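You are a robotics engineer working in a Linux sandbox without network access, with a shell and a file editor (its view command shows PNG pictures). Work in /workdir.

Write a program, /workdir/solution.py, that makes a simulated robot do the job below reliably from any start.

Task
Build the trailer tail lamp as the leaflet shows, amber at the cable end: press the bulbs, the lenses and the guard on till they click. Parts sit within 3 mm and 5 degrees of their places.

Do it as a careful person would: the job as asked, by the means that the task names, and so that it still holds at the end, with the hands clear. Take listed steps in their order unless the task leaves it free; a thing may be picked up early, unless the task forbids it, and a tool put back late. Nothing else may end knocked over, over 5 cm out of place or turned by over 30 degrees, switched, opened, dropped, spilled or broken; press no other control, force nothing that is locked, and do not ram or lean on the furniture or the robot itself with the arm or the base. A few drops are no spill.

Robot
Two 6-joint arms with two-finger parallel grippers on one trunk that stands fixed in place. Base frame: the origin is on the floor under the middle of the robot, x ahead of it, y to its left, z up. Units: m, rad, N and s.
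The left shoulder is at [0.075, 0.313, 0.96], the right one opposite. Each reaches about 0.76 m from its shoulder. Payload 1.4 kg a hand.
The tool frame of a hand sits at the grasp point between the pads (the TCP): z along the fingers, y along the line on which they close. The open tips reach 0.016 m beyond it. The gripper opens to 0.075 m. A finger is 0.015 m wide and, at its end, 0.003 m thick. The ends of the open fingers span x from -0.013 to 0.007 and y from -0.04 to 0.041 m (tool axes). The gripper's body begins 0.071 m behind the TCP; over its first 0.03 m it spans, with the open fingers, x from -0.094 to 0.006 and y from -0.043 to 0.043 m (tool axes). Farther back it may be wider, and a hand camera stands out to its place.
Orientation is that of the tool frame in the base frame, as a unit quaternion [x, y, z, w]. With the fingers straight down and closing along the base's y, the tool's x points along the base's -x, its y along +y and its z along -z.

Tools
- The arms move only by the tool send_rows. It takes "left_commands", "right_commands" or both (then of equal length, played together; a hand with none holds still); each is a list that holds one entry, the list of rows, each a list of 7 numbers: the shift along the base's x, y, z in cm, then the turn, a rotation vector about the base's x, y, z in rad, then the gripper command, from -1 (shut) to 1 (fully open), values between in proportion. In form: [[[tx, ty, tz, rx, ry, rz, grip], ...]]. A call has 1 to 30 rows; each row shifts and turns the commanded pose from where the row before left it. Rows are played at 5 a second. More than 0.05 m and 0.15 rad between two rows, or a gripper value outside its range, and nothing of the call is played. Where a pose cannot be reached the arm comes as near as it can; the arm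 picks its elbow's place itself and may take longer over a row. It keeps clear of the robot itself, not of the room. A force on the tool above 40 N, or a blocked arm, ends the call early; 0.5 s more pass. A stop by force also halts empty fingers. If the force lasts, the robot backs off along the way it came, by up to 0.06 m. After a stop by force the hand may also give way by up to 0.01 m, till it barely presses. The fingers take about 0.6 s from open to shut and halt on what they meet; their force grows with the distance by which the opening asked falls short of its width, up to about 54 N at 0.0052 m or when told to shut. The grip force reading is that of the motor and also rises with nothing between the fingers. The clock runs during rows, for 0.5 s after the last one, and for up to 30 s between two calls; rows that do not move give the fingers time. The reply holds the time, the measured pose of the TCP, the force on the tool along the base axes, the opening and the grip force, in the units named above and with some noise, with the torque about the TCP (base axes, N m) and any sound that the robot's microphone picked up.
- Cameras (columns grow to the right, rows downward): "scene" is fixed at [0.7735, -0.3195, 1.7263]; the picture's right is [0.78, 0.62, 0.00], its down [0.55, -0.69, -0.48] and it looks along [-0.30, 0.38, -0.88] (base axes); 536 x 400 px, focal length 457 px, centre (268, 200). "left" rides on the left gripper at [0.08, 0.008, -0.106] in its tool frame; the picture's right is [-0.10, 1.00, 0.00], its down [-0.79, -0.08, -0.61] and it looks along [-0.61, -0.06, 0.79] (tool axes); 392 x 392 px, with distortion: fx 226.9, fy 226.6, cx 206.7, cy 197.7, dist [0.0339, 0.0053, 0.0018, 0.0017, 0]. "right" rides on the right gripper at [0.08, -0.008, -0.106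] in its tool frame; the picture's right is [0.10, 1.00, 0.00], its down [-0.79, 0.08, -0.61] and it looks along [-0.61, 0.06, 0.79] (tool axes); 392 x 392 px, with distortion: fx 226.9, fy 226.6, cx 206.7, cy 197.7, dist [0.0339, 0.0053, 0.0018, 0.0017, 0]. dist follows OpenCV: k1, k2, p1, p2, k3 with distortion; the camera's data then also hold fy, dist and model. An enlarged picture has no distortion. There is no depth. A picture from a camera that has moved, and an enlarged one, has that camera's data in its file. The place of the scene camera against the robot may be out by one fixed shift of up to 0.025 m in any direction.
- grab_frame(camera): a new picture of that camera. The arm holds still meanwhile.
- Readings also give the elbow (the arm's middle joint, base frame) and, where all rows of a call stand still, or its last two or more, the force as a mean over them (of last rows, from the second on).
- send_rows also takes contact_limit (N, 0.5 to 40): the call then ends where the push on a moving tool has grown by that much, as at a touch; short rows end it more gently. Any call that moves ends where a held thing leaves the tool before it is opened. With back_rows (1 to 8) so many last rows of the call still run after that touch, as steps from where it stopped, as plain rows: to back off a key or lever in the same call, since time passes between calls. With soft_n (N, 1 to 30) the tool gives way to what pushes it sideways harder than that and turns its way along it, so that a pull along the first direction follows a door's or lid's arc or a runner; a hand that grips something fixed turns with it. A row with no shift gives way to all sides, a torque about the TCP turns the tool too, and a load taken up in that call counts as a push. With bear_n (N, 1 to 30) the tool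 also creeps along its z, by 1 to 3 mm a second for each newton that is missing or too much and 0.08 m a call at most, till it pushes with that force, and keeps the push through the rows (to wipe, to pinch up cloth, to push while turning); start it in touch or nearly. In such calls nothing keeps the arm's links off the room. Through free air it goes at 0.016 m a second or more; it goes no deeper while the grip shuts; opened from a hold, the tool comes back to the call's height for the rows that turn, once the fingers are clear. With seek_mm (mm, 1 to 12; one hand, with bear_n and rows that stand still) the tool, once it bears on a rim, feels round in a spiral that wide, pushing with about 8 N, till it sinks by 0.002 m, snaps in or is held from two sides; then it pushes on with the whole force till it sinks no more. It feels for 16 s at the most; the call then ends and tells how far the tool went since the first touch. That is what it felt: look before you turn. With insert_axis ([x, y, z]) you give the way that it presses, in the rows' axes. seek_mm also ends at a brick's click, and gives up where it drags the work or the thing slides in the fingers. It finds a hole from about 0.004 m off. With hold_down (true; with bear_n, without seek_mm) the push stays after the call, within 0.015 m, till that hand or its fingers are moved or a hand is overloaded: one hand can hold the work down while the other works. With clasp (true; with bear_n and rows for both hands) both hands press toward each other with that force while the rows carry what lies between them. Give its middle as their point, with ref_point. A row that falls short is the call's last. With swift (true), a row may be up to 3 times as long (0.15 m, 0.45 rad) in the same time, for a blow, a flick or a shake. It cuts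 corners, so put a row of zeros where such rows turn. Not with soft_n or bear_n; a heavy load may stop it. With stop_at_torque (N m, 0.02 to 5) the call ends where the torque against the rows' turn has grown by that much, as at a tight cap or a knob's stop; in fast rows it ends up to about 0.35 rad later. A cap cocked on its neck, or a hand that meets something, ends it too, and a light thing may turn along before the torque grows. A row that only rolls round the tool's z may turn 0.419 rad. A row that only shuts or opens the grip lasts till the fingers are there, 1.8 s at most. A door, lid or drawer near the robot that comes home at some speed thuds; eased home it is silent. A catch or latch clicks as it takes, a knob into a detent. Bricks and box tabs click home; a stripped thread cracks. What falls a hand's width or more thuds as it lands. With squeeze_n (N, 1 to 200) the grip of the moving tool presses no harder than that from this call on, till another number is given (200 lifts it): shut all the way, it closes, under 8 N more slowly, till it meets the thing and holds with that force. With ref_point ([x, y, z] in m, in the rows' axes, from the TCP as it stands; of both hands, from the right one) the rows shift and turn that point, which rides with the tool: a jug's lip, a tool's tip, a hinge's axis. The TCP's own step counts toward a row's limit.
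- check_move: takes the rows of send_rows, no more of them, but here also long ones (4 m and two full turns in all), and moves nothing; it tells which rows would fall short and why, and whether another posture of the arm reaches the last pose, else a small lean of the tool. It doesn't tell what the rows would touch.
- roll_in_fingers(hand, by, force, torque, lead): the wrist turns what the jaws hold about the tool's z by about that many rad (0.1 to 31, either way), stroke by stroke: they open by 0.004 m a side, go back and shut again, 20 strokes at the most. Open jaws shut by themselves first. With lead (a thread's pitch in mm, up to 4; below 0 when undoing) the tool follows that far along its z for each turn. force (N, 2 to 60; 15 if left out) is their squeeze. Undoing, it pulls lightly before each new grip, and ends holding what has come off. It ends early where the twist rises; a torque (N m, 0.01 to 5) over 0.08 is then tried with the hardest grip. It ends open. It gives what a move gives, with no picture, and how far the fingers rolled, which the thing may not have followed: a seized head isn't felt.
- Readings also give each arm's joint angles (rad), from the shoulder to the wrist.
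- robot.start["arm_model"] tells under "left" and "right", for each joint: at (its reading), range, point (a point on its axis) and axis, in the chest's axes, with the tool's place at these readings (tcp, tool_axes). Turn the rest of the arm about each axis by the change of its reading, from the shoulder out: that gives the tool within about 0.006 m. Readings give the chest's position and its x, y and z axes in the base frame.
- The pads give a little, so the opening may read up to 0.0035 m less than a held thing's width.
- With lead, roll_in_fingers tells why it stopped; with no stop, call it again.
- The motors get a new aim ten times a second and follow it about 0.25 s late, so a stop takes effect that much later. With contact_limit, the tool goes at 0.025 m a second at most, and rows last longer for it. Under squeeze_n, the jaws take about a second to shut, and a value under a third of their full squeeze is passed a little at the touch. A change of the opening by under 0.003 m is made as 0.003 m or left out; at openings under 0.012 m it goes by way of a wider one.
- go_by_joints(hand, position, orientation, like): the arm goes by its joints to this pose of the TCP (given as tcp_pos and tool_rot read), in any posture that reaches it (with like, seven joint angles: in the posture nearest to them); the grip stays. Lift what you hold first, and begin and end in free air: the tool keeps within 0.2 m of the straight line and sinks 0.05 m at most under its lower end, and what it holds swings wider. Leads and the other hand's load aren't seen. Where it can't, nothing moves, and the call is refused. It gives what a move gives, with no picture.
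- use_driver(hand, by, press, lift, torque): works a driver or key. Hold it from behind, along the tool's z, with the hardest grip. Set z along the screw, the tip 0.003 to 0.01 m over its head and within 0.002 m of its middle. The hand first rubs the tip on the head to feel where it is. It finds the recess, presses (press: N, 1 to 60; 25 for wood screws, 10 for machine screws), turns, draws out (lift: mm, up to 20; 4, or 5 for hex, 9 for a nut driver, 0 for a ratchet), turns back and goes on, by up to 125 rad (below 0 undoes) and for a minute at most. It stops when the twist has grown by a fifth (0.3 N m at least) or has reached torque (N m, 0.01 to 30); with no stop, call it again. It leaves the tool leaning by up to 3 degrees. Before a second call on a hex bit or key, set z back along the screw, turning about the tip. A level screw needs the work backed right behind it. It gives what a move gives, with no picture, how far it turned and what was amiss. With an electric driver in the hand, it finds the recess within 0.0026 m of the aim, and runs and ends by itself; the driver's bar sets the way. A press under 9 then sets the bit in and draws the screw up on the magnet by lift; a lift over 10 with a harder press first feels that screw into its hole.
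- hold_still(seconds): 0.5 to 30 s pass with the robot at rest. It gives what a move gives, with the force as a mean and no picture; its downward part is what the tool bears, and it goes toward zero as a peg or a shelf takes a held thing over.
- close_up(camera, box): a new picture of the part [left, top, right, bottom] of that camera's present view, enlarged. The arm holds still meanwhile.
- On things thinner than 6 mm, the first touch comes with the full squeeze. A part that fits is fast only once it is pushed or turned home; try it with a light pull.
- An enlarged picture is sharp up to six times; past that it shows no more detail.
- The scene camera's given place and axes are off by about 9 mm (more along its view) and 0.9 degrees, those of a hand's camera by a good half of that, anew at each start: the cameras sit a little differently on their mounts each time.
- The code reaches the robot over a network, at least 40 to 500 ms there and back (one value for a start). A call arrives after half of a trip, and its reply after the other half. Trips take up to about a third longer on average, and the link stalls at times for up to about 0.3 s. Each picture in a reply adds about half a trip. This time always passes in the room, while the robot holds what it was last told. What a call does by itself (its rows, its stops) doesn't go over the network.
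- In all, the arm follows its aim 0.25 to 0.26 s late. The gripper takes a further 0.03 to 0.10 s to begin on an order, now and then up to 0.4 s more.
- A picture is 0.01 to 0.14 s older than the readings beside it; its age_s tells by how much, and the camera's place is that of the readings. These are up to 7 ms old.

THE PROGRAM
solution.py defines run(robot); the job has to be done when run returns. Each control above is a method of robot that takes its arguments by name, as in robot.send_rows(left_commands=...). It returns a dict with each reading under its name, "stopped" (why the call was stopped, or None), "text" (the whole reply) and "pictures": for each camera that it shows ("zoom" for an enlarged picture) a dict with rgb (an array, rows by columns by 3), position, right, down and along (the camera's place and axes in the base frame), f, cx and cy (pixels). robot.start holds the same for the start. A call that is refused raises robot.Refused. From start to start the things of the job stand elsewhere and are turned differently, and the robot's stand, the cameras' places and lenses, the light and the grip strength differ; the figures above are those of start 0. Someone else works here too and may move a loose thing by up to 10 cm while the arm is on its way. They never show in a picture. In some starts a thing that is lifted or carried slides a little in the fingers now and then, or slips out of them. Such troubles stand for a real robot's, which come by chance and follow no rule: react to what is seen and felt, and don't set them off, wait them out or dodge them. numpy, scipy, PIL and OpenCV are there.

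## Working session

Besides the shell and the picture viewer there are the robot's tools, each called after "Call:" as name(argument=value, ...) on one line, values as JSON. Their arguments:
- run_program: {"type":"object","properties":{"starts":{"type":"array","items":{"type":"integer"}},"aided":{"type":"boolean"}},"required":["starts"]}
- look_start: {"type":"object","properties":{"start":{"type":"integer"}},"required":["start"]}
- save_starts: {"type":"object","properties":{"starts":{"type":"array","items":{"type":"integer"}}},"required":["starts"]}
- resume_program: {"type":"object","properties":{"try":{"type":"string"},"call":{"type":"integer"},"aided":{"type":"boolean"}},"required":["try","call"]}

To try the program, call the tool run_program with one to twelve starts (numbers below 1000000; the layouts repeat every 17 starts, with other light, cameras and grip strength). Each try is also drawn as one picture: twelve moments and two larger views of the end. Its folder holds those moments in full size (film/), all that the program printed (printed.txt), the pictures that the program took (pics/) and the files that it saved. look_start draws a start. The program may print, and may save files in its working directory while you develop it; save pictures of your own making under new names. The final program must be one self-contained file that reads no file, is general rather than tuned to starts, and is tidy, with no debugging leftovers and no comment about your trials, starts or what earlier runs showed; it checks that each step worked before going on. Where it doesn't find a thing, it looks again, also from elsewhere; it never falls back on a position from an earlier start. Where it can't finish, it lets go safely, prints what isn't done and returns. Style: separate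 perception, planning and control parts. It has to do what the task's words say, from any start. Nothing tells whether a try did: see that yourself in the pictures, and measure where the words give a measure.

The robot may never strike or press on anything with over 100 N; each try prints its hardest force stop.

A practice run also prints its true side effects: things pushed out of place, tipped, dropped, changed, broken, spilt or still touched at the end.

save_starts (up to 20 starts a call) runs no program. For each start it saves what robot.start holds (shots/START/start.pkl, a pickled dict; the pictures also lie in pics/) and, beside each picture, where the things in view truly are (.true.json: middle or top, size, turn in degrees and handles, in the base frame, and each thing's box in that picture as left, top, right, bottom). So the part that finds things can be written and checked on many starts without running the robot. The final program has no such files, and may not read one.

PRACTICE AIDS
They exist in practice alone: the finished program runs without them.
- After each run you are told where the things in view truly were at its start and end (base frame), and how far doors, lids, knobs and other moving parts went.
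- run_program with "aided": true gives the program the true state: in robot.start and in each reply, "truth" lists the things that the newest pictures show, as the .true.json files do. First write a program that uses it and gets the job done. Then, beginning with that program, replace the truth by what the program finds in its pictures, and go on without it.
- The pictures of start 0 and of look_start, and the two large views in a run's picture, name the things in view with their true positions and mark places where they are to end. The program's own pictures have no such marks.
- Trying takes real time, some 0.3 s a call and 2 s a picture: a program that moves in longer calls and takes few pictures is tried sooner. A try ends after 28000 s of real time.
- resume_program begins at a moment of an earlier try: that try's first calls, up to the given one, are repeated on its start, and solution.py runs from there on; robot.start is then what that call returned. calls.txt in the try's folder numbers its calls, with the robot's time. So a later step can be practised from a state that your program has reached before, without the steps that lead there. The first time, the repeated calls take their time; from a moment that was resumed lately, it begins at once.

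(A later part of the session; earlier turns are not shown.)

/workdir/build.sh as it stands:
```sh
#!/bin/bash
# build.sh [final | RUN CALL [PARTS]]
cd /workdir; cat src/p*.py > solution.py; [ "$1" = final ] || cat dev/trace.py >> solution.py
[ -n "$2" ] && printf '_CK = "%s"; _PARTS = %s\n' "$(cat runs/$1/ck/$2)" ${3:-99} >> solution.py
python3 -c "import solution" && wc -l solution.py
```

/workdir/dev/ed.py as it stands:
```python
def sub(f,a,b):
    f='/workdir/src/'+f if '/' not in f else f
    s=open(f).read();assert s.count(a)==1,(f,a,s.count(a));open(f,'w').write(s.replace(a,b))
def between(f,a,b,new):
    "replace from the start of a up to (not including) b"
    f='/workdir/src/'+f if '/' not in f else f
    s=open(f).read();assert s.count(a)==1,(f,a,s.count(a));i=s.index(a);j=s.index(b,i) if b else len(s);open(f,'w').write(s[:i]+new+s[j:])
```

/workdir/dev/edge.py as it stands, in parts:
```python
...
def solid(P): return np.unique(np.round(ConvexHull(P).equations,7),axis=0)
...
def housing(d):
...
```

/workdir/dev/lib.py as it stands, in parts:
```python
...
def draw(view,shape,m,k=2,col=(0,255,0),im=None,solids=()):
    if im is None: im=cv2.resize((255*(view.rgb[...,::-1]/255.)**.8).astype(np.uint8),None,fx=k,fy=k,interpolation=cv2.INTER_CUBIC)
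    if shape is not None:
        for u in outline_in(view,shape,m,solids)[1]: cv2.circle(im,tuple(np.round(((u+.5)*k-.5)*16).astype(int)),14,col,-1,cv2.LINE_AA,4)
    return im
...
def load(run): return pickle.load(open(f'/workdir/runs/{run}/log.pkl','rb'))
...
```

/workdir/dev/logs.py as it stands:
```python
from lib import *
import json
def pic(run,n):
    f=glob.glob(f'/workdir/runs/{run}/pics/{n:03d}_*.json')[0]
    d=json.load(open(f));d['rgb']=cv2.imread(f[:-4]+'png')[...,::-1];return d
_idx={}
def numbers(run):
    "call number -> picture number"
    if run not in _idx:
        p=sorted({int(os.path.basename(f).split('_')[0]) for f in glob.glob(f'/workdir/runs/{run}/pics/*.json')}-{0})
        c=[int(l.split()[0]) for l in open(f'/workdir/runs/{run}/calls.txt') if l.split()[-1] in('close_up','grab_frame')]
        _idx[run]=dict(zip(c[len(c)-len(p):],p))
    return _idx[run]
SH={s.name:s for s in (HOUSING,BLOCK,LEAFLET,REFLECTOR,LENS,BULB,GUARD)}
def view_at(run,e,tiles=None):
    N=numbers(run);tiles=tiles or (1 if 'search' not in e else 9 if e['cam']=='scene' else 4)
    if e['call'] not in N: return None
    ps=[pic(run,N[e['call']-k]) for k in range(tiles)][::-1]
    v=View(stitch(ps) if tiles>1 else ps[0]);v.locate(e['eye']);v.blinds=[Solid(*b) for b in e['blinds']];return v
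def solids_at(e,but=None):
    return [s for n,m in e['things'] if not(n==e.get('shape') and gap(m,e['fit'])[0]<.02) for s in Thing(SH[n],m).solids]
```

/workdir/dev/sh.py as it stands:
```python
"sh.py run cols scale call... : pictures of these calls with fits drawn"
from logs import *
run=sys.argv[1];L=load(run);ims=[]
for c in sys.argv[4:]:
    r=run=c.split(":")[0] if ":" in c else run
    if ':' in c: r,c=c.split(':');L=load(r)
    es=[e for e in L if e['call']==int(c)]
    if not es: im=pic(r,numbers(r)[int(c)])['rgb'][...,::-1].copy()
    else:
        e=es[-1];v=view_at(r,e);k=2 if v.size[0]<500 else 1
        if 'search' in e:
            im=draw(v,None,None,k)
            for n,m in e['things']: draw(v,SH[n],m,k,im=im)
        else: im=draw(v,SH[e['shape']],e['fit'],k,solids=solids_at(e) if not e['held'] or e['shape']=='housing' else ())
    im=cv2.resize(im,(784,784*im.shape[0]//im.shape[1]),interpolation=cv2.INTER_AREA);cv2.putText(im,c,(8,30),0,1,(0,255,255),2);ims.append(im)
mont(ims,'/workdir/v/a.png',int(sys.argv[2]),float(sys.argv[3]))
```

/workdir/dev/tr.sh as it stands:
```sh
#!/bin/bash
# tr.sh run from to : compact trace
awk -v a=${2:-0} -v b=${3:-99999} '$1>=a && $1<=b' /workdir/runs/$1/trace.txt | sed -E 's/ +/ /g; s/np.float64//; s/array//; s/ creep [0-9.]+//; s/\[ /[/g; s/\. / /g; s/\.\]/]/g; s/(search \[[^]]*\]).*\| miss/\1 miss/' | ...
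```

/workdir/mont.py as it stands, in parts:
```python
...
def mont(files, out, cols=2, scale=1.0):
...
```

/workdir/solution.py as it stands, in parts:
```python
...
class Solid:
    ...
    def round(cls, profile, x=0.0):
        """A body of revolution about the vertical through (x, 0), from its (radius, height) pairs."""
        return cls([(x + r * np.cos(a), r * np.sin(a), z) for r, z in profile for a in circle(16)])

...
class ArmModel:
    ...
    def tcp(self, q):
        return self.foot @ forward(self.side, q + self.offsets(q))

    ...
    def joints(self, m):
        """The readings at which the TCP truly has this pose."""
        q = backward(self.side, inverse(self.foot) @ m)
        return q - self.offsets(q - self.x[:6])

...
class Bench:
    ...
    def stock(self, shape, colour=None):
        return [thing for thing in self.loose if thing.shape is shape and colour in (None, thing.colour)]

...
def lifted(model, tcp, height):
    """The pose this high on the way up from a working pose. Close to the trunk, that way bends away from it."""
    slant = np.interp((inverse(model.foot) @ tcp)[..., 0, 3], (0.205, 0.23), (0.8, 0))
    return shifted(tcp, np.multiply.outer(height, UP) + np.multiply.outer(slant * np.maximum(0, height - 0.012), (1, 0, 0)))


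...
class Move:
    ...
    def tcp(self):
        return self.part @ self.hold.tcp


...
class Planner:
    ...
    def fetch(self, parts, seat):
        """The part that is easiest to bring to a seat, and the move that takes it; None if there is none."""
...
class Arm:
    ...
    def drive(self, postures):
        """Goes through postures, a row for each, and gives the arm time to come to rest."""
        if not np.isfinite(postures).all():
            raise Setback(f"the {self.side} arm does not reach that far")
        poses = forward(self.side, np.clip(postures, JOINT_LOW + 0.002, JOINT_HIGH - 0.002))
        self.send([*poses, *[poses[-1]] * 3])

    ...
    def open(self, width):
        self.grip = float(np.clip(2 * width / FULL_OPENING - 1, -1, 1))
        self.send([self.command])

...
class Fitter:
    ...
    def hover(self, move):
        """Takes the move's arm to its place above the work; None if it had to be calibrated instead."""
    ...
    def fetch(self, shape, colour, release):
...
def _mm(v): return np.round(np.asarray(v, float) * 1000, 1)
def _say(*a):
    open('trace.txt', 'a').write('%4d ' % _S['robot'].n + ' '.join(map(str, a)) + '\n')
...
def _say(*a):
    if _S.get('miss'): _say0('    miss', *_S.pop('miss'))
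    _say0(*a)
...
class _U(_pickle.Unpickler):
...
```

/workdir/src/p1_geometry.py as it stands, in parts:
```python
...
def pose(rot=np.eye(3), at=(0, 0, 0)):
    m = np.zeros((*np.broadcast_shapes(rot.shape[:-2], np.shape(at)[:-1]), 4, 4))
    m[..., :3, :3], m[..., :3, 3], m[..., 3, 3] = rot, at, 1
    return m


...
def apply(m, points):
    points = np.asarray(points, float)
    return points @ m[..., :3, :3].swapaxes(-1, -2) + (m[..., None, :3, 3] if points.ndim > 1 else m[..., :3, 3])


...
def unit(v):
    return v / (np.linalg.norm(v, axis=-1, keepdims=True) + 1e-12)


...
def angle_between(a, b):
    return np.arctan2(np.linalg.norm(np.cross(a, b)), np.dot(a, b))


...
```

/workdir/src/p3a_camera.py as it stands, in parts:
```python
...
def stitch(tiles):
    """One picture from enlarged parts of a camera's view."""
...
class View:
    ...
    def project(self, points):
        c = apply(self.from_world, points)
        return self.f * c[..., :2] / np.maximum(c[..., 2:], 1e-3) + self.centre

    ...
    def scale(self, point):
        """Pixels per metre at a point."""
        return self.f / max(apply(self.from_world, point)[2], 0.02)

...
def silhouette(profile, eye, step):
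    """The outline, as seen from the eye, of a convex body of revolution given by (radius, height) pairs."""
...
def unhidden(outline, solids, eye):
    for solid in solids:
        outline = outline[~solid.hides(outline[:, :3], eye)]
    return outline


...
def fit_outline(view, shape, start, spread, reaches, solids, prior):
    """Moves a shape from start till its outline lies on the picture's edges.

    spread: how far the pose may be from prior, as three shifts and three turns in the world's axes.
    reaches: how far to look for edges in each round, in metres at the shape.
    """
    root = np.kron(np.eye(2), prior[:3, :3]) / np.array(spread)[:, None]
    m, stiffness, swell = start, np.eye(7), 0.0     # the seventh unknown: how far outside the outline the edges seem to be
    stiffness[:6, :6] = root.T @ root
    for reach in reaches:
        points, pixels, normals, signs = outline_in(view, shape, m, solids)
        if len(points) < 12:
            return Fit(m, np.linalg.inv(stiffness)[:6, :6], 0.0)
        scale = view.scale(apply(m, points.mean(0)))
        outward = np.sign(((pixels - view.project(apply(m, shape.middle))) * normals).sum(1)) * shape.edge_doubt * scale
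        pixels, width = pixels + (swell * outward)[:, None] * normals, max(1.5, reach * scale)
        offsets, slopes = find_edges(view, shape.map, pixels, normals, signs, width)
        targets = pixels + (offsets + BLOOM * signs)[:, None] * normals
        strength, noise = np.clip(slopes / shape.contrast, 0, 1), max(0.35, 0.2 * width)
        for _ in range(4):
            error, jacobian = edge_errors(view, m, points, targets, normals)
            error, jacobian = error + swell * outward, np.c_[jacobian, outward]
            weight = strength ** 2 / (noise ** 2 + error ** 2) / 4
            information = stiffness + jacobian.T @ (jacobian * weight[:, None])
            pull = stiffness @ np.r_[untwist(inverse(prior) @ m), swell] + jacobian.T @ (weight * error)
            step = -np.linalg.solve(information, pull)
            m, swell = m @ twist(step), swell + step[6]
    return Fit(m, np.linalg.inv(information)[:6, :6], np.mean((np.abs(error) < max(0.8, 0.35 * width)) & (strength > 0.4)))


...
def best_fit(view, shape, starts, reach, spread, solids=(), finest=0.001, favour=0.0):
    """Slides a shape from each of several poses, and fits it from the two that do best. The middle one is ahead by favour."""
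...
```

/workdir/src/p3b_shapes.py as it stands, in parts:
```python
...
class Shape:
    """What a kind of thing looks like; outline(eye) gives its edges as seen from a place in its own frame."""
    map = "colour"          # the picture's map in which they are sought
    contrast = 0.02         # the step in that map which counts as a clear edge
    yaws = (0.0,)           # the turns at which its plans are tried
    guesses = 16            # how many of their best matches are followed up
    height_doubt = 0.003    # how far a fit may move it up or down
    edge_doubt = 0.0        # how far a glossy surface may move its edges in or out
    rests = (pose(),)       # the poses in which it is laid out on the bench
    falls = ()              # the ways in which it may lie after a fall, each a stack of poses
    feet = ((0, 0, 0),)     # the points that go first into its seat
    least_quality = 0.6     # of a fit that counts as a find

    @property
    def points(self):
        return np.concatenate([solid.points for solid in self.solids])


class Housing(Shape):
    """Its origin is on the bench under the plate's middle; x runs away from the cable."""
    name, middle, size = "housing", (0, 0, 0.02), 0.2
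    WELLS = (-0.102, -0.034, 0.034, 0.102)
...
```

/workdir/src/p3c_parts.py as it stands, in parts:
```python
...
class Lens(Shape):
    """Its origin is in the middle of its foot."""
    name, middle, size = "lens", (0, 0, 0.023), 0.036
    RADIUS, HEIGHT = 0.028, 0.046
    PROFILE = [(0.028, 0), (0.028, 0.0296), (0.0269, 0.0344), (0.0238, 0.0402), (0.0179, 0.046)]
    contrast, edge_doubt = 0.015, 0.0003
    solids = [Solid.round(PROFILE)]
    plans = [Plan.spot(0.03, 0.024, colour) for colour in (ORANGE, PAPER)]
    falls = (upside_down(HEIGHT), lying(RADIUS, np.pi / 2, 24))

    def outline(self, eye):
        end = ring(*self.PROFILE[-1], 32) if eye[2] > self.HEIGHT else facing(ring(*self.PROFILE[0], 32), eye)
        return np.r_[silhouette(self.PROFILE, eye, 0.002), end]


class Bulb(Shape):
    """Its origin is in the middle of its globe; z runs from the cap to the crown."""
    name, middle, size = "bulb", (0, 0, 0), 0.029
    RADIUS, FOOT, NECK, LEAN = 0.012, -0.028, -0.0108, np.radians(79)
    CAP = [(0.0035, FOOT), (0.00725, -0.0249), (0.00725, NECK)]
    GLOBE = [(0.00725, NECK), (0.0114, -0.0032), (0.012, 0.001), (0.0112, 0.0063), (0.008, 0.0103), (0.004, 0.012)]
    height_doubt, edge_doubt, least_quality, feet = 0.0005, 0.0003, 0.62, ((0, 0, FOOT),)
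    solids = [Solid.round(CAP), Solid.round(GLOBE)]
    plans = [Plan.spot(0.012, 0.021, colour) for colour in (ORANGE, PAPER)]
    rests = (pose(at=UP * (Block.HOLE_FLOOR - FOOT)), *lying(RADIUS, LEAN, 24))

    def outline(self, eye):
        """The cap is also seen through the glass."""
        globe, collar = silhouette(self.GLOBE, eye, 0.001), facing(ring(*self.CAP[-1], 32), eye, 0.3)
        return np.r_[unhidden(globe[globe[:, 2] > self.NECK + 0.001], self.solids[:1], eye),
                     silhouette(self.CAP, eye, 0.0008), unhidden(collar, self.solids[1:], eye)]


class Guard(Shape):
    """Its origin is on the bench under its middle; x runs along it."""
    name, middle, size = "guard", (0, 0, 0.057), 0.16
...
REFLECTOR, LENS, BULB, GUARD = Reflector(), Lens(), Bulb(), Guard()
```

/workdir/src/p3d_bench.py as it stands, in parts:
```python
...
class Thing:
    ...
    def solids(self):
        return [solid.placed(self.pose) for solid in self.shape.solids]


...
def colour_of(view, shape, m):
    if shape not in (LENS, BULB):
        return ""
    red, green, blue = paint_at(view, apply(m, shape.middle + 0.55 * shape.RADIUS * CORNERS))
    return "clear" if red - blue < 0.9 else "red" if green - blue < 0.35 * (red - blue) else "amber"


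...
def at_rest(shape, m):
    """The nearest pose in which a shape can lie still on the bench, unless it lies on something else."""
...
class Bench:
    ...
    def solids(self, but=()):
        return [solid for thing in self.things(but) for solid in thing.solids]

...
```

View /workdir/v/a.png

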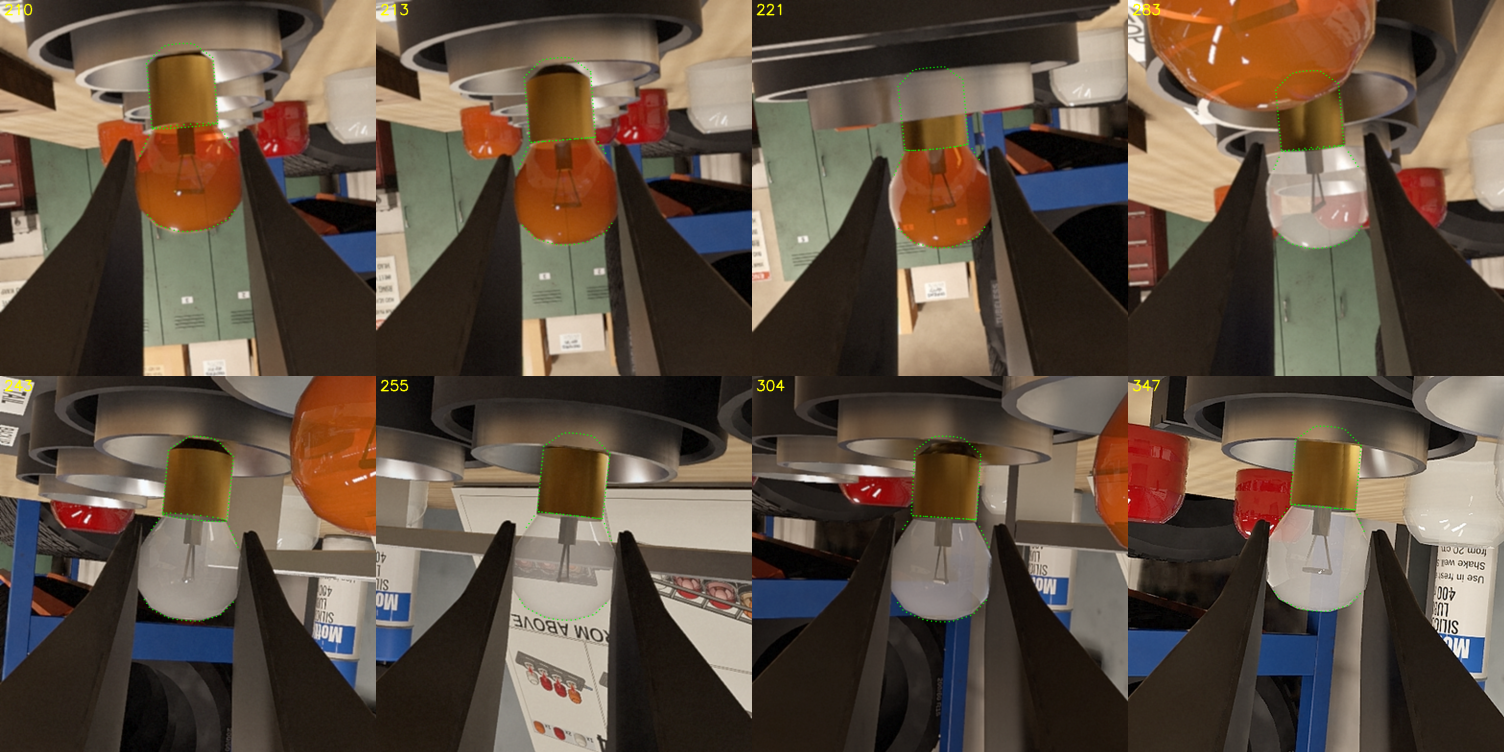

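```bash
cd /workdir/dev; export OMP_NUM_THREADS=1; python3 - <<'E'
from ed import *
sub('p3a_camera.py',"* normals).sum(1)) * shape.edge_doubt * scale","* normals).sum(1)) * shape.edge_doubt(points) * scale")
sub('p3b_shapes.py',"    edge_doubt = 0.0        # how far a glossy surface may move its edges in or out\n","")
sub('p3b_shapes.py','''        return np.concatenate([solid.points for solid in self.solids])
''','''        return np.concatenate([solid.points for solid in self.solids])

    def edge_doubt(self, points):
        """How far a glossy surface may move the edges at these points in or out."""
        return 0.0
''')
sub('p3c_parts.py',"    contrast, edge_doubt = 0.015, 0.0003\n","    contrast = 0.015\n")
sub('p3c_parts.py','''        return np.r_[silhouette(self.PROFILE, eye, 0.002), end]
''','''        return np.r_[silhouette(self.PROFILE, eye, 0.002), end]

    def edge_doubt(self, points):
        return 0.0003
''')
sub('p3c_parts.py',"height_doubt, edge_doubt, least_quality, feet = 0.0005, 0.0003, 0.62,","height_doubt, least_quality, feet = 0.0005, 0.62,")
sub('p3c_parts.py','''unhidden(collar, self.solids[1:], eye)]
''','''unhidden(collar, self.solids[1:], eye)]

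    def edge_doubt(self, points):
        return 0.0004 * (points[:, 2] > self.NECK + 0.0005)
''')
E
cat > t44.py <<'E'
"depth bias of bench looks"
from logs import *
import collections
D=[]
for run in sys.argv[2:]:
    for e in load(run):
        if e.get('shape')==sys.argv[1] and not e['held'] and e['support']>.6 and e['reach']>.01:
            sh=SH[e['shape']];m=at_rest(sh,e['fit'])
            if sh is BULB and m[2,2]>.5: continue
            v=view_at(run,e);ray=unit(e['fit'][:3,3]-v.eye);m[:3,3]=e['fit'][:3,3]+ray*(m[2,3]-e['fit'][2,3])/ray[2]
            D.append((run,colour_of(v,sh,m),v,m,solids_at(e)))
def test(label):
    R=collections.defaultdict(list)
    for run,c,v,m,S in D:
        f=best_fit(v,sh,[m],.002,(.02,.02,.02,.01,.01,.1),S,.0007);ray=unit(m[:3,3]-v.eye)
        R[c].append(((f.pose[:3,3]-m[:3,3])@ray*1000,f.support,1000*np.sqrt(ray@f.pose[:3,:3]@f.covariance[:3,:3]@f.pose[:3,:3].T@ray)))
    print(label,*['%s n%d depth %.1f+-%.1f sup %.2f sd %.1f |'%(c,len(r),np.median(np.array(r)[:,0]),np.std(np.array(r)[:,0]),*np.mean(r,0)[1:]) for c,r in R.items()])
test('now')
if sh is BULB:
    for k,f in dict(none=lambda p:0.,both=lambda p:.0003,cap=lambda p:.0004*(p[:,2]<Bulb.NECK+.0005)).items(): BULB.edge_doubt=f;test(k)
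E
for s in bulb reflector lens; do python3 t44.py $s 028_start{34,37,39,40,42} 026_start{17,20}; done
```

```text
now amber n32 depth 1.6+-3.4 sup 0.80 sd 0.8 | clear n65 depth 0.2+-1.0 sup 0.94 sd 0.6 |
none amber n32 depth 3.7+-2.2 sup 0.68 sd 0.5 | clear n65 depth -0.5+-0.8 sup 0.93 sd 0.4 |
both amber n32 depth 3.4+-3.2 sup 0.70 sd 1.1 | clear n65 depth -0.1+-1.2 sup 0.93 sd 0.9 |
cap amber n32 depth 5.5+-2.1 sup 0.73 sd 0.6 | clear n65 depth -0.8+-0.9 sup 0.93 sd 0.5 |
now  n70 depth -1.6+-2.1 sup 0.92 sd 0.3 |
now amber n13 depth -1.9+-1.0 sup 0.84 sd 1.0 | red n43 depth -0.4+-2.8 sup 0.76 sd 1.3 | clear n17 depth -1.3+-1.8 sup 0.85 sd 1.0 |
```

```bash
cd /workdir/dev; export OMP_NUM_THREADS=1; cat >> t44.py <<'E'
    for k in (.0004,.0008):
      BULB.edge_doubt=lambda p:k*(p[:,2]>Bulb.NECK+.0005);o=[]
      for run,c,v,m,S in D:
        if c!='amber': continue
        f=best_fit(v,sh,[m],.002,(.02,.02,.02,.01,.01,.1),S,.0007);ray=unit(m[:3,3]-v.eye)
        o.append('%s v%.0f %.1f'%(run[-2:],np.degrees(angle_between(m[:3,2],-ray)),(f.pose[:3,3]-m[:3,3])@ray*1000))
      print(k,*o,sep='; ')
E
python3 t44.py bulb 028_start{34,37,39,40,42} 026_start{17,20} | tail -2; python3 - <<'E'
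from logs import *
ims=[]
for run,c in (('028_start34',198),('028_start34',203),('028_start34',210)):
    e=[e for e in load(run) if e['call']==c][-1];v=view_at(run,e);k=3
    im=draw(v,BULB,e['fit'],k);p=(v.project(apply(e['fit'],(0,0,-.007)))+.5)*k;r=int(v.scale(e['fit'][:3,3])*.024*k)
    ims.append(cv2.resize(cv2.getRectSubPix(im,(2*r,2*r),tuple(map(float,p))),(520,520),interpolation=cv2.INTER_AREA))
mont(ims,'/workdir/v/a.png',3,1)
E
```

```text
0.0004; 34 v89 1.7; 34 v91 1.4; 34 v90 1.1; 34 v91 1.1; 34 v83 3.3; 34 v83 3.3; 37 v63 0.4; 37 v60 -0.0; 37 v18 9.2; 37 v9 3.6; 37 v20 12.0; 37 v10 5.6; 37 v19 9.5; 37 v9 8.1; 37 v9 0.2; 37 v8 9.5; 39 v55 -2.1; 39 v50 -1.5; 39 v83 -0.7; 39 v83 0.9; 39 v83 1.0; 39 v84 1.1; 17 v98 2.8; 17 v100 2.2; 17 v83 2.9; 17 v85 2.4; 17 v87 2.5; 17 v89 2.7; 20 v64 0.4; 20 v59 0.4; 20 v84 0.4; 20 v83 -0.0
0.0008; 34 v89 1.5; 34 v91 1.0; 34 v90 0.7; 34 v91 0.7; 34 v83 4.3; 34 v83 1.4; 37 v63 0.2; 37 v60 -0.3; 37 v18 10.2; 37 v9 -2.1; 37 v20 14.6; 37 v10 -2.7; 37 v19 11.3; 37 v9 9.3; 37 v9 -2.0; 37 v8 4.3; 39 v55 -3.1; 39 v50 -2.9; 39 v83 -0.8; 39 v83 0.8; 39 v83 0.9; 39 v84 1.0; 17 v98 2.7; 17 v100 2.1; 17 v83 2.7; 17 v85 2.4; 17 v87 2.4; 17 v89 2.6; 20 v64 0.3; 20 v59 0.3; 20 v84 0.3; 20 v83 -0.1
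```

View /workdir/v/a.png

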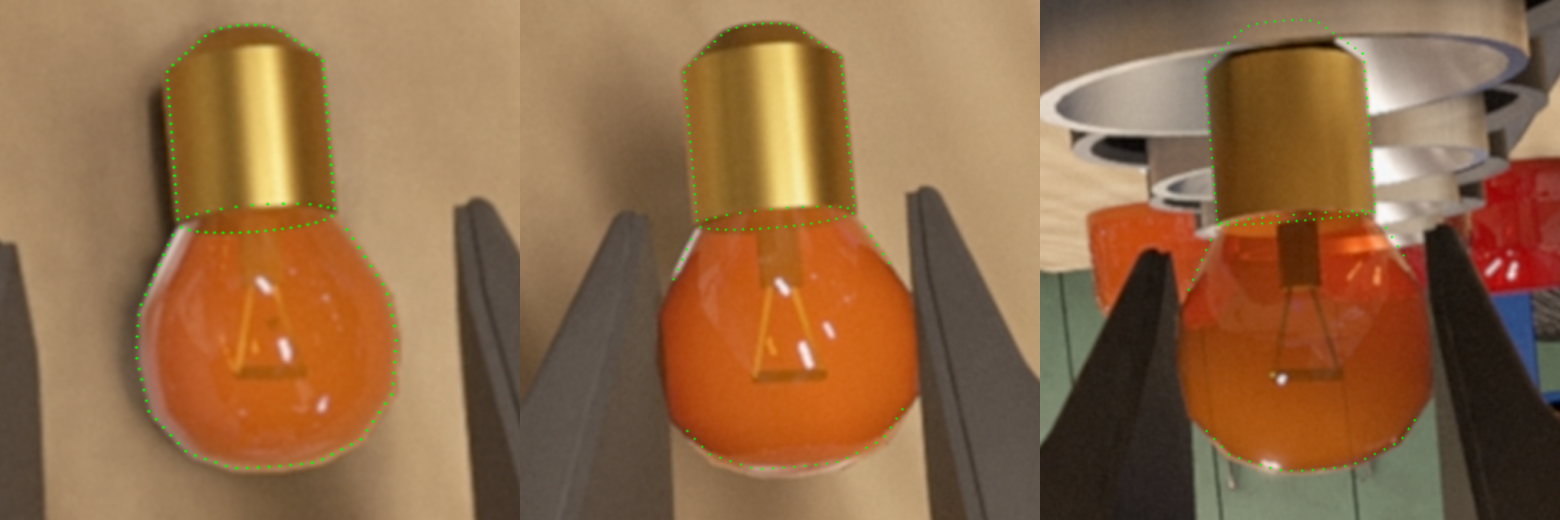

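```bash
cd /workdir/dev; export OMP_NUM_THREADS=1; W=150 ./tr.sh 028_start34 606 720 | grep -v "fit housing"| head -64; python3 sh.py 028_start34 4 0.48 632 639 643 687 028_start42:435 028_start42:440 028_start42:445 028_start42:455; ./tr.sh 028_start42 | grep -m2 -A3 "CALIBRATE right"
```

```text
 608 miss 2.0/5.0 0.4/-0.7 |
 608 TEXT ['heard: snap']
 609 push 0.3,-0.4,-0.2(6,-3,9) -0.1,-0.2,-1.2(0,0,9) -0.5,-0.2,-1.8(-4,2,10) -0.5,0.2,-2.3(-1,1,13) -0.8,-0.3,-3.6(4,-2,16) -0.2,-0.7,-0.9(2,1,3)
 610 === FIT lens clear 0.102 t=1430
 610 FETCH right cost 2.2 tilt 58 az 41 at [658 29 740] w 54
 616 fit lens sup 0.73 q 0.68 [1.5 0.3 1.9] [0 -1 -27]
 624 miss 2.6/10.1 1.5/1.3 1.7/-3.7(-6,-3,2N) 1.2/-0.1 2.6/-7.9 1.7/-1.9 0.5/3.3 |
 624 fit lens sup 0.71 q 0.70 [0.2 0.1 1.3] [-13 8 -7]
 629 miss v 3.2/9.1 2.1/1.2 1.5/-1.7(-5,-3,3N) 1.5/-1.7(-5,-3,3N)
 629 shut 54.8
 631 fit lens sup 0.84 q 0.72 [1.7 -1.3 1.8] [27 -35 11]
 631 in hand [0 0 0 0 0 0]
 631 PUT right cost 0.0 tilt 57 az 93 at [507 25 765] w 54
 634 fit lens sup 0.88 q 0.66 [-0.2 -0.2 -0.2] [-8 -0 -18]
 634 in hand [-0 -0.3 -0.2 -14.9 -8.2 -10.4]
 637 miss 5.1/17.8 0.4/0.9 |
 637 fit lens sup 0.75 q 0.57 [-0.1 -0.1 -0.1] [-22 -1 -1]
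 637 in hand [0.3 -0.4 -0.6 -15.7 -30.6 -11.4]
 639 miss v 0.7/0.0 0.7/0.0
 639 fit lens sup 0.64 q 0.60 [-1.3 -6.8 9.2] [-30 5 -4]
 639 in hand [0 0 0 0 0 0]
 640 miss 6.5/9.1
 640 !!! SETBACK the lens did not go into its seat
 640 PUT right cost 5.0 tilt 60 az 101 at [508 25 765] w 54
 640 LAY None
 643 fit lens sup 0.44 q 0.41 [1.3 -3.8 -3.6] [-50 -47 -2]
 643 in hand [0 0 0 0 0 0]
 653 miss 1.3/6.3 1.5/5.8 1.8/5.6 2.3/5.2 1.7/5.1 1.8/4.9(-4,-1,5N) 2.7/4.8 1.9/4.9 4.1/-11.3 4.5/-10.4(-5,-2,4N)
 653 !!! SETBACK the right hand does not come to rest where it should
 653 PUT right cost 4.6 tilt 60 az 96 at [506 24 765] w 54
 653 LAY None
 656 fit lens sup 0.52 q 0.45 [-0.8 0.4 3.3] [18 27 -17]
 656 in hand [2.8 -0.2 1.6 -1.7 20.2 -31 ]
 666 miss 5.0/12.1 2.7/9.2 4.1/8.7(-4,-2,5N) 2.7/8.3 3.1/8.1(-1,0,6N) 3.3/7.9(-3,-3,6N) 3.3/7.8(-3,-1,8N) 3.4/7.6(0,0,9N) 3.5/7.2(-4,-1,8N) 3.7/7.2(0,
 666 !!! SETBACK the right hand does not come to rest where it should
 666 PUT right cost 5.6 tilt 60 az 105 at [505 22 765] w 54
 666 LAY None
 669 fit lens sup 0.45 q 0.45 [4.8 5.4 -4.8] [36 -10 -8]
 669 in hand [2.8 -0.2 1.6 -1.7 20.2 -31 ]
 678 miss 2.9/9.5 3.8/9.2 2.5/1.5(5,-0,4N) 1.7/1.4(5,2,4N) 1.6/1.2 3.6/-7.5 1.4/1.2 1.0/1.9 |
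 678 fit lens sup 0.62 q 0.58 [2.2 -2.3 -10.3] [-8 -22 4]
 678 in hand [0 0 0 0 0 0]
 687 miss 6.0/-1.7(6,2,2N) 0.9/-3.5 4.0/-5.8 1.5/-1.9 1.8/-4.3 3.2/-5.4 1.7/2.8 1.5/-4.1 |
 687 fit lens sup 0.55 q 0.56 [3.7 -0.8 0.5] [-58 -32 -5]
 687 in hand [0.4 3 -0 -11.7 -64.1 11.5]
 694 miss 2.1/3.8 1.5/-1.1 0.4/-0.4 | v 1.3/15.9(-6,-2,5N) 2.0/15.9 3.8/14.7 3.8/14.7
 694 !!! SETBACK the lens did not go into its seat
 694 PUT right cost 4.0 tilt 60 az -18 at [505 22 765] w 54
 698 fit lens sup 0.80 q 0.78 [4 0.3 -1.4] [16 24 -13]
 698 in hand [0 0 0 0 0 0]
 705 miss 2.4/1.2 1.0/2.0 1.6/-0.3 1.9/3.0 1.9/2.9 0.5/0.0 |
 705 fit lens sup 0.83 q 0.72 [0.7 -0.3 0 ] [-6 3 -18]
 705 in hand [0.4 -0.2 -0.7 -18.7 -0.9 -2.1]
 710 miss v 0.2/1.4 0.3/1.3 0.3/1.2(-6,-4,4N) 0.3/1.2
 710 fit lens sup 0.94 q 0.41 [0.1 -0.1 0.2] [1 29 1]
 710 in hand [1.1 -0.4 -1.5 -21.3 -28.6 6.3]
 713 miss 1.1/1.5
 713 PRESS left cost 0.3 tilt 18 az -47 at [504 23 762] w 0
 719 shut 0.0
 442 CALIBRATE right
 450 find_housing None cpu 1
 455 find_housing None cpu 1
 460 find_housing None cpu 1
--
 460 CALIBRATE right
 465 find_housing None cpu 1
 470 find_housing None cpu 1
 475 find_housing None cpu 1Traceback (most recent call last):
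  File "/workdir/dev/sh.py", line 8, in <module>
    if not es: im=pic(r,numbers(r)[int(c)])['rgb'][...,::-1].copy()
                        ~~~~~~~~~~^^^^^^^^
KeyError: 632
```

```bash
cd /workdir/dev; export OMP_NUM_THREADS=1; python3 - <<'E'
from logs import *
ims=[];run='028_start34';L=load(run)
for c in (634,637,639,643,678):
    e=[e for e in L if e['call']==c][-1];v=view_at(run,e);ims.append(cv2.resize(draw(v,LENS,e['fit'],1),(784,784)))
run='028_start42';N=numbers(run)
for c in (450,455,460):
    ims.append(cv2.resize(stitch([pic(run,N[c-k]) for k in (3,2,1,0)])['rgb'][...,::-1].copy(),(784,784)))
mont(ims,'/workdir/v/a.png',4,.48)
E
```

```text
(no output)
```

View /workdir/v/a.png

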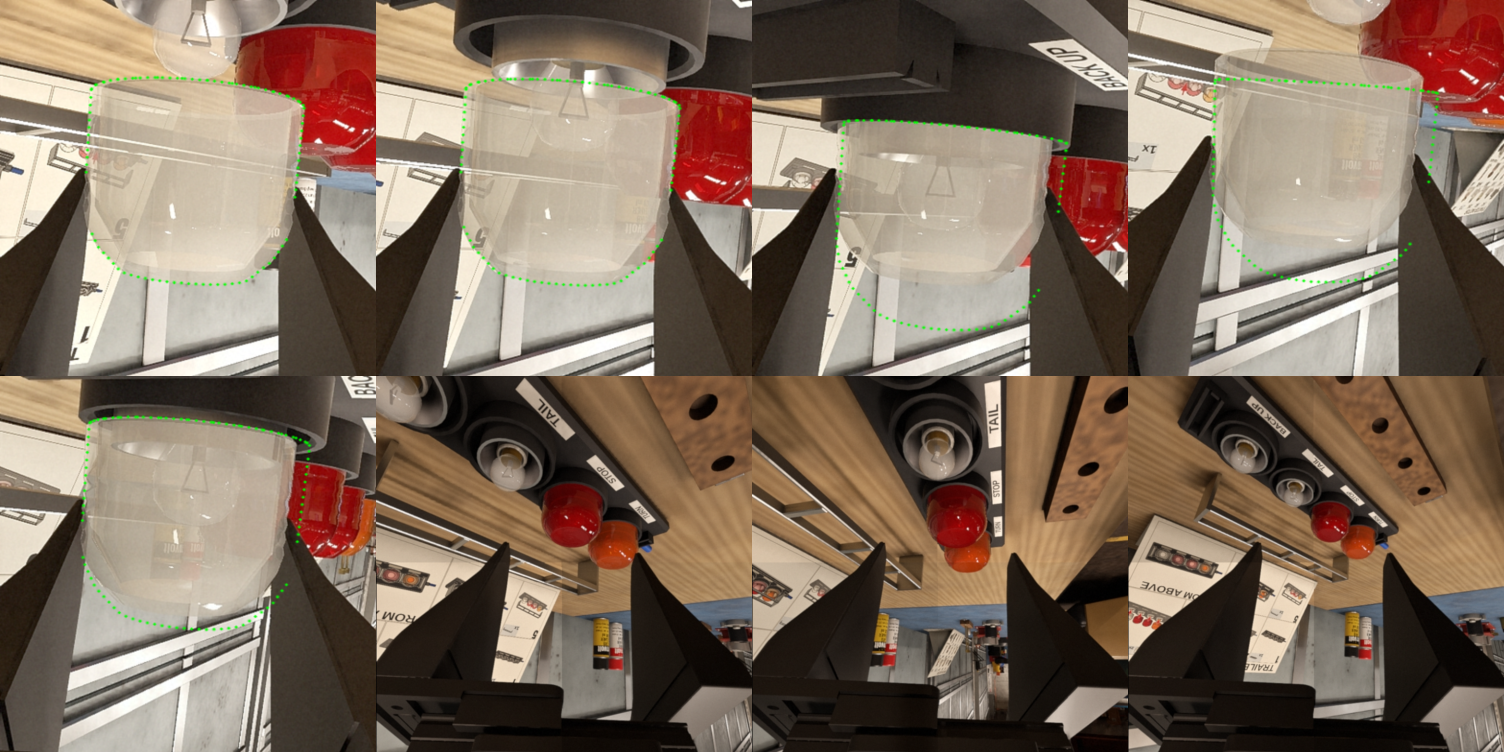

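```bash
cd /workdir; ./build.sh 028_start34 610; cat >> solution.py <<'E'
def _resume(robot):
    fitter, robot.start, robot.n = _U(_io.BytesIO(_zlib.decompress(_b64.b64decode(_CK)))).load(); _S['scout'] = fitter.scout
    part, move = fitter.planner.fetch(fitter.bench.stock(LENS, 'clear'), fitter.bench.housing.pose @ pose(at=(.102, 0, .025)))
    arm = fitter.hover(move); m = arm.model; arm.open(.07)
    Q = lambda h: m.joints(lifted(m, move.tcp, h))
    _say('q', arm.q, 'lag', _mm(arm.lag), 'dq', _mm(Q(.054) - Q(.028)))
    q0, dq = Q(.028), (Q(.054) - Q(.028)) / .026; lag = arm.lag.copy()
    for h in (.013, 0, .01, .02, .03, .04, .05, .04, .03, .02, .01, 0):
        arm.drive([q0 + dq * h + lag])
        _say('h', h, _mm(arm.q - q0 - dq * h).round(), _mm(arm.tcp[:3, 3] - m.tcp(q0)[:3, 3]), arm.force)
    for up in (.026, .026, .026, .05, .05, .05):
        way = q0 + np.outer(up * np.r_[0.5, 1, np.linspace(1, 0, 8)], dq)
        sway = np.where(way[1] - way[-1] < -0.005, -arm.SWAY, arm.SWAY)
        arm.drive(way + np.outer((0.5, 1, 1, 0.75, 0.5, 0.25, 0, 0, 0, 0), sway) + lag)
        _say('up', up, _mm(arm.q - q0).round(), _mm(arm.tcp[:3, 3] - m.tcp(q0)[:3, 3]), arm.force)
    for up in (.026, .05):
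      arm.lag = lag.copy()
      for g in (1, .7, .6, .5, .5):
        way = q0 + np.outer(up * np.r_[0.5, 1, np.linspace(1, 0, 8)], dq)
        arm.drive(way + np.outer((0.5, 1, 1, 0.75, 0.5, 0.25, 0, 0, 0, 0), sway) + arm.lag)
        _say('it', up, _mm(arm.lag).round(), _mm(arm.q - q0).round(), _mm(arm.tcp[:3, 3] - m.tcp(q0)[:3, 3])); arm.lag = arm.lag - g * (arm.q - q0)
E
python3 -c "import solution"
```

```text
2197 solution.py
```

Call:
resume_program(try="028_start34", call=610)

```text
start 34: the program ran to its end; ended at 1522 s after 33 calls; force stops 0; side effects: none; picture: runs/029_start34/film.png
truly, at the start (base frame, m): tail lamp housing middle [0.447, 0.146, 0.757], turned -47.0 degrees; reflector middle [0.525, 0.489, 0.751], turned -58.0 degrees; reflector middle [0.284, 0.591, 0.751], turned 8.0 degrees; reflector middle [0.408, 0.361, 0.751], turned 56.0 degrees; reflector middle [0.35, 0.416, 0.751], turned 67.0 degrees; amber bulb middle [0.365, 0.027, 0.75], turned 163.0 degrees; amber lens middle [0.645, -0.171, 0.763], turned -83.0 degrees; clear bulb middle [0.271, 0.19, 0.75], turned -65.0 degrees; red lens middle [0.739, -0.074, 0.763], turned 46.0 degrees; clear bulb middle [0.389, -0.02, 0.75], turned -113.0 degrees; red lens middle [0.65, -0.053, 0.763], turned -137.0 degrees; clear bulb middle [0.303, 0.08, 0.75], turned 131.0 degrees; white lens middle [0.682, 0.059, 0.763], turned -64.0 degrees; stone guard middle [0.542, 0.213, 0.771], turned 143.0 degrees
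truly, at the end (base frame, m): tail lamp housing middle [0.447, 0.146, 0.757], turned -47.0 degrees; reflector middle [0.531, 0.057, 0.769], turned -80.0 degrees; reflector middle [0.484, 0.107, 0.769], turned -78.0 degrees; reflector middle [0.438, 0.157, 0.769], turned 51.0 degrees; amber bulb middle [0.391, 0.205, 0.778], turned -108.0 degrees; amber lens middle [0.391, 0.205, 0.785], turned -35.0 degrees; clear bulb middle [0.531, 0.057, 0.778], turned 172.0 degrees; red lens middle [0.485, 0.107, 0.785], turned 111.0 degrees; clear bulb middle [0.485, 0.107, 0.778], turned -170.0 degrees; red lens middle [0.438, 0.156, 0.785], turned -52.0 degrees; clear bulb middle [0.438, 0.156, 0.778], turned -156.0 degrees; white lens middle [0.682, 0.059, 0.763], turned -64.0 degrees; stone guard middle [0.542, 0.213, 0.771], turned 143.0 degrees; leaflet middle [0.747, 0.329, 0.873], turned -31.0 degrees
```

```bash
cd /workdir; W=150 dev/tr.sh 029_start34 | cut -c6-
```

```text
FETCH right cost 2.2 tilt 58 az 41 at [658 29 740] w 54
q [0.487 1.384 0.488 0.243 -0.184 -0.115] lag [-6.4 -35 60 -31.2 -19.1 -12 ] dq [-0.4 -39.9 -22.8 62.7 -0.3 -0.2]
h 0.013 [-2 8 4 9 0 -6] [-1.9 -3.1 4.3] [0.9 0.3 -1.4]
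h 0 [-2 -11 0 14 -0 -7] [0.4 -1.9 5 ] [0.5 0.8 0.7]
h 0.01 [-2 4 7 3 0 -6] [-1.1 -2.4 3.8] [-5.2 -3.5 -1.4]
h 0.02 [-2 18 16 -4 -0 -6] [-3.4 -3.9 1.4] [-1.7 0.1 -2.9]
h 0.03 [-2 19 7 -5 -0 -6] [-1.9 -3 14.7] [5.7 3.7 -3.2]
h 0.04 [-2 20 7 -4 0 -6] [-2.3 -3.4 23.6] [3.7 2 -3.5]
h 0.05 [-2 16 12 -8 1 -6] [-2.5 -3.3 35.4] [-0.3 1.1 -2.2]
h 0.04 [-2 1 3 7 0 -6] [-1.3 -2.5 36.6] [-4.1 -1.1 -0.5]
h 0.03 [-2 -14 -2 10 0 -6] [1.1 -1.3 38.4] [4 2.9 0.4]
h 0.02 [-2 -27 7 14 -0 -6] [0.9 -1.3 32.8] [-3.9 -1.3 2.7]
h 0.01 [-2 -33 23 -2 1 -6] [1.4 -1 23.3] [0.9 0.1 2.3]
h 0 [-2 -26 15 8 -1 -6] [0.4 -1.3 10.2] [-1.5 -0.9 1.7]
up 0.026 [-1 -28 25 -3 -0 -4] [0.1 -0.4 9.4] [1.5 2.2 1.5]
up 0.026 [-1 -28 12 9 -0 -0] [0.6 -0.4 12.2] [-2.3 -0.4 1.7]
up 0.026 [-0 -27 10 8 0 0] [0.9 0.2 13.2] [-2.5 -0.8 2.2]
up 0.05 [-1 -33 24 -3 -0 -5] [0.9 -0.2 13 ] [0 0.1 1.7]
up 0.05 [-1 -30 10 1 -2 -0] [2.1 0.6 15.9] [-0.6 0.2 1.3]
up 0.05 [2 -28 10 6 2 1] [0.6 1.5 14.1] [-0.6 0.2 1.9]
it 0.026 [-6 -35 60 -31 -19 -12] [-1 -29 14 -4 -2 -0] [1.8 0.8 14.2]
it 0.026 [-6 -6 46 -28 -17 -12] [1 -6 5 2 0 -5] [-0.4 0.1 1.7]
it 0.026 [-6 -2 42 -29 -18 -8] [0 9 -7 8 4 3] [-1 -0.8 -4.8]
it 0.026 [-6 -8 46 -33 -20 -10] [-0 4 -3 1 -1 -3] [0 -0.4 -1.8]
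it 0.026 [-6 -10 48 -34 -20 -9] [-0 1 8 -1 -1 3] [-1.3 -0.8 -3.7]
it 0.05 [-6 -35 60 -31 -19 -12] [-1 -22 6 2 -1 0] [1.9 0.5 12.5]
it 0.05 [-5 -13 54 -33 -18 -12] [-0 4 -13 9 0 -2] [0.6 -0 1 ]
it 0.05 [-5 -16 63 -39 -18 -11] [0 7 -10 10 -0 0] [-0.8 0.1 -2.1]
it 0.05 [-6 -20 70 -46 -18 -11] [-1 -9 15 -10 -1 -4] [0.5 -0.8 1.7]
it 0.05 [-5 -15 62 -40 -17 -9] [-2 -7 23 -19 -4 -2] [-0 -1.2 -1.6]
END t=1521 cpu=1
```

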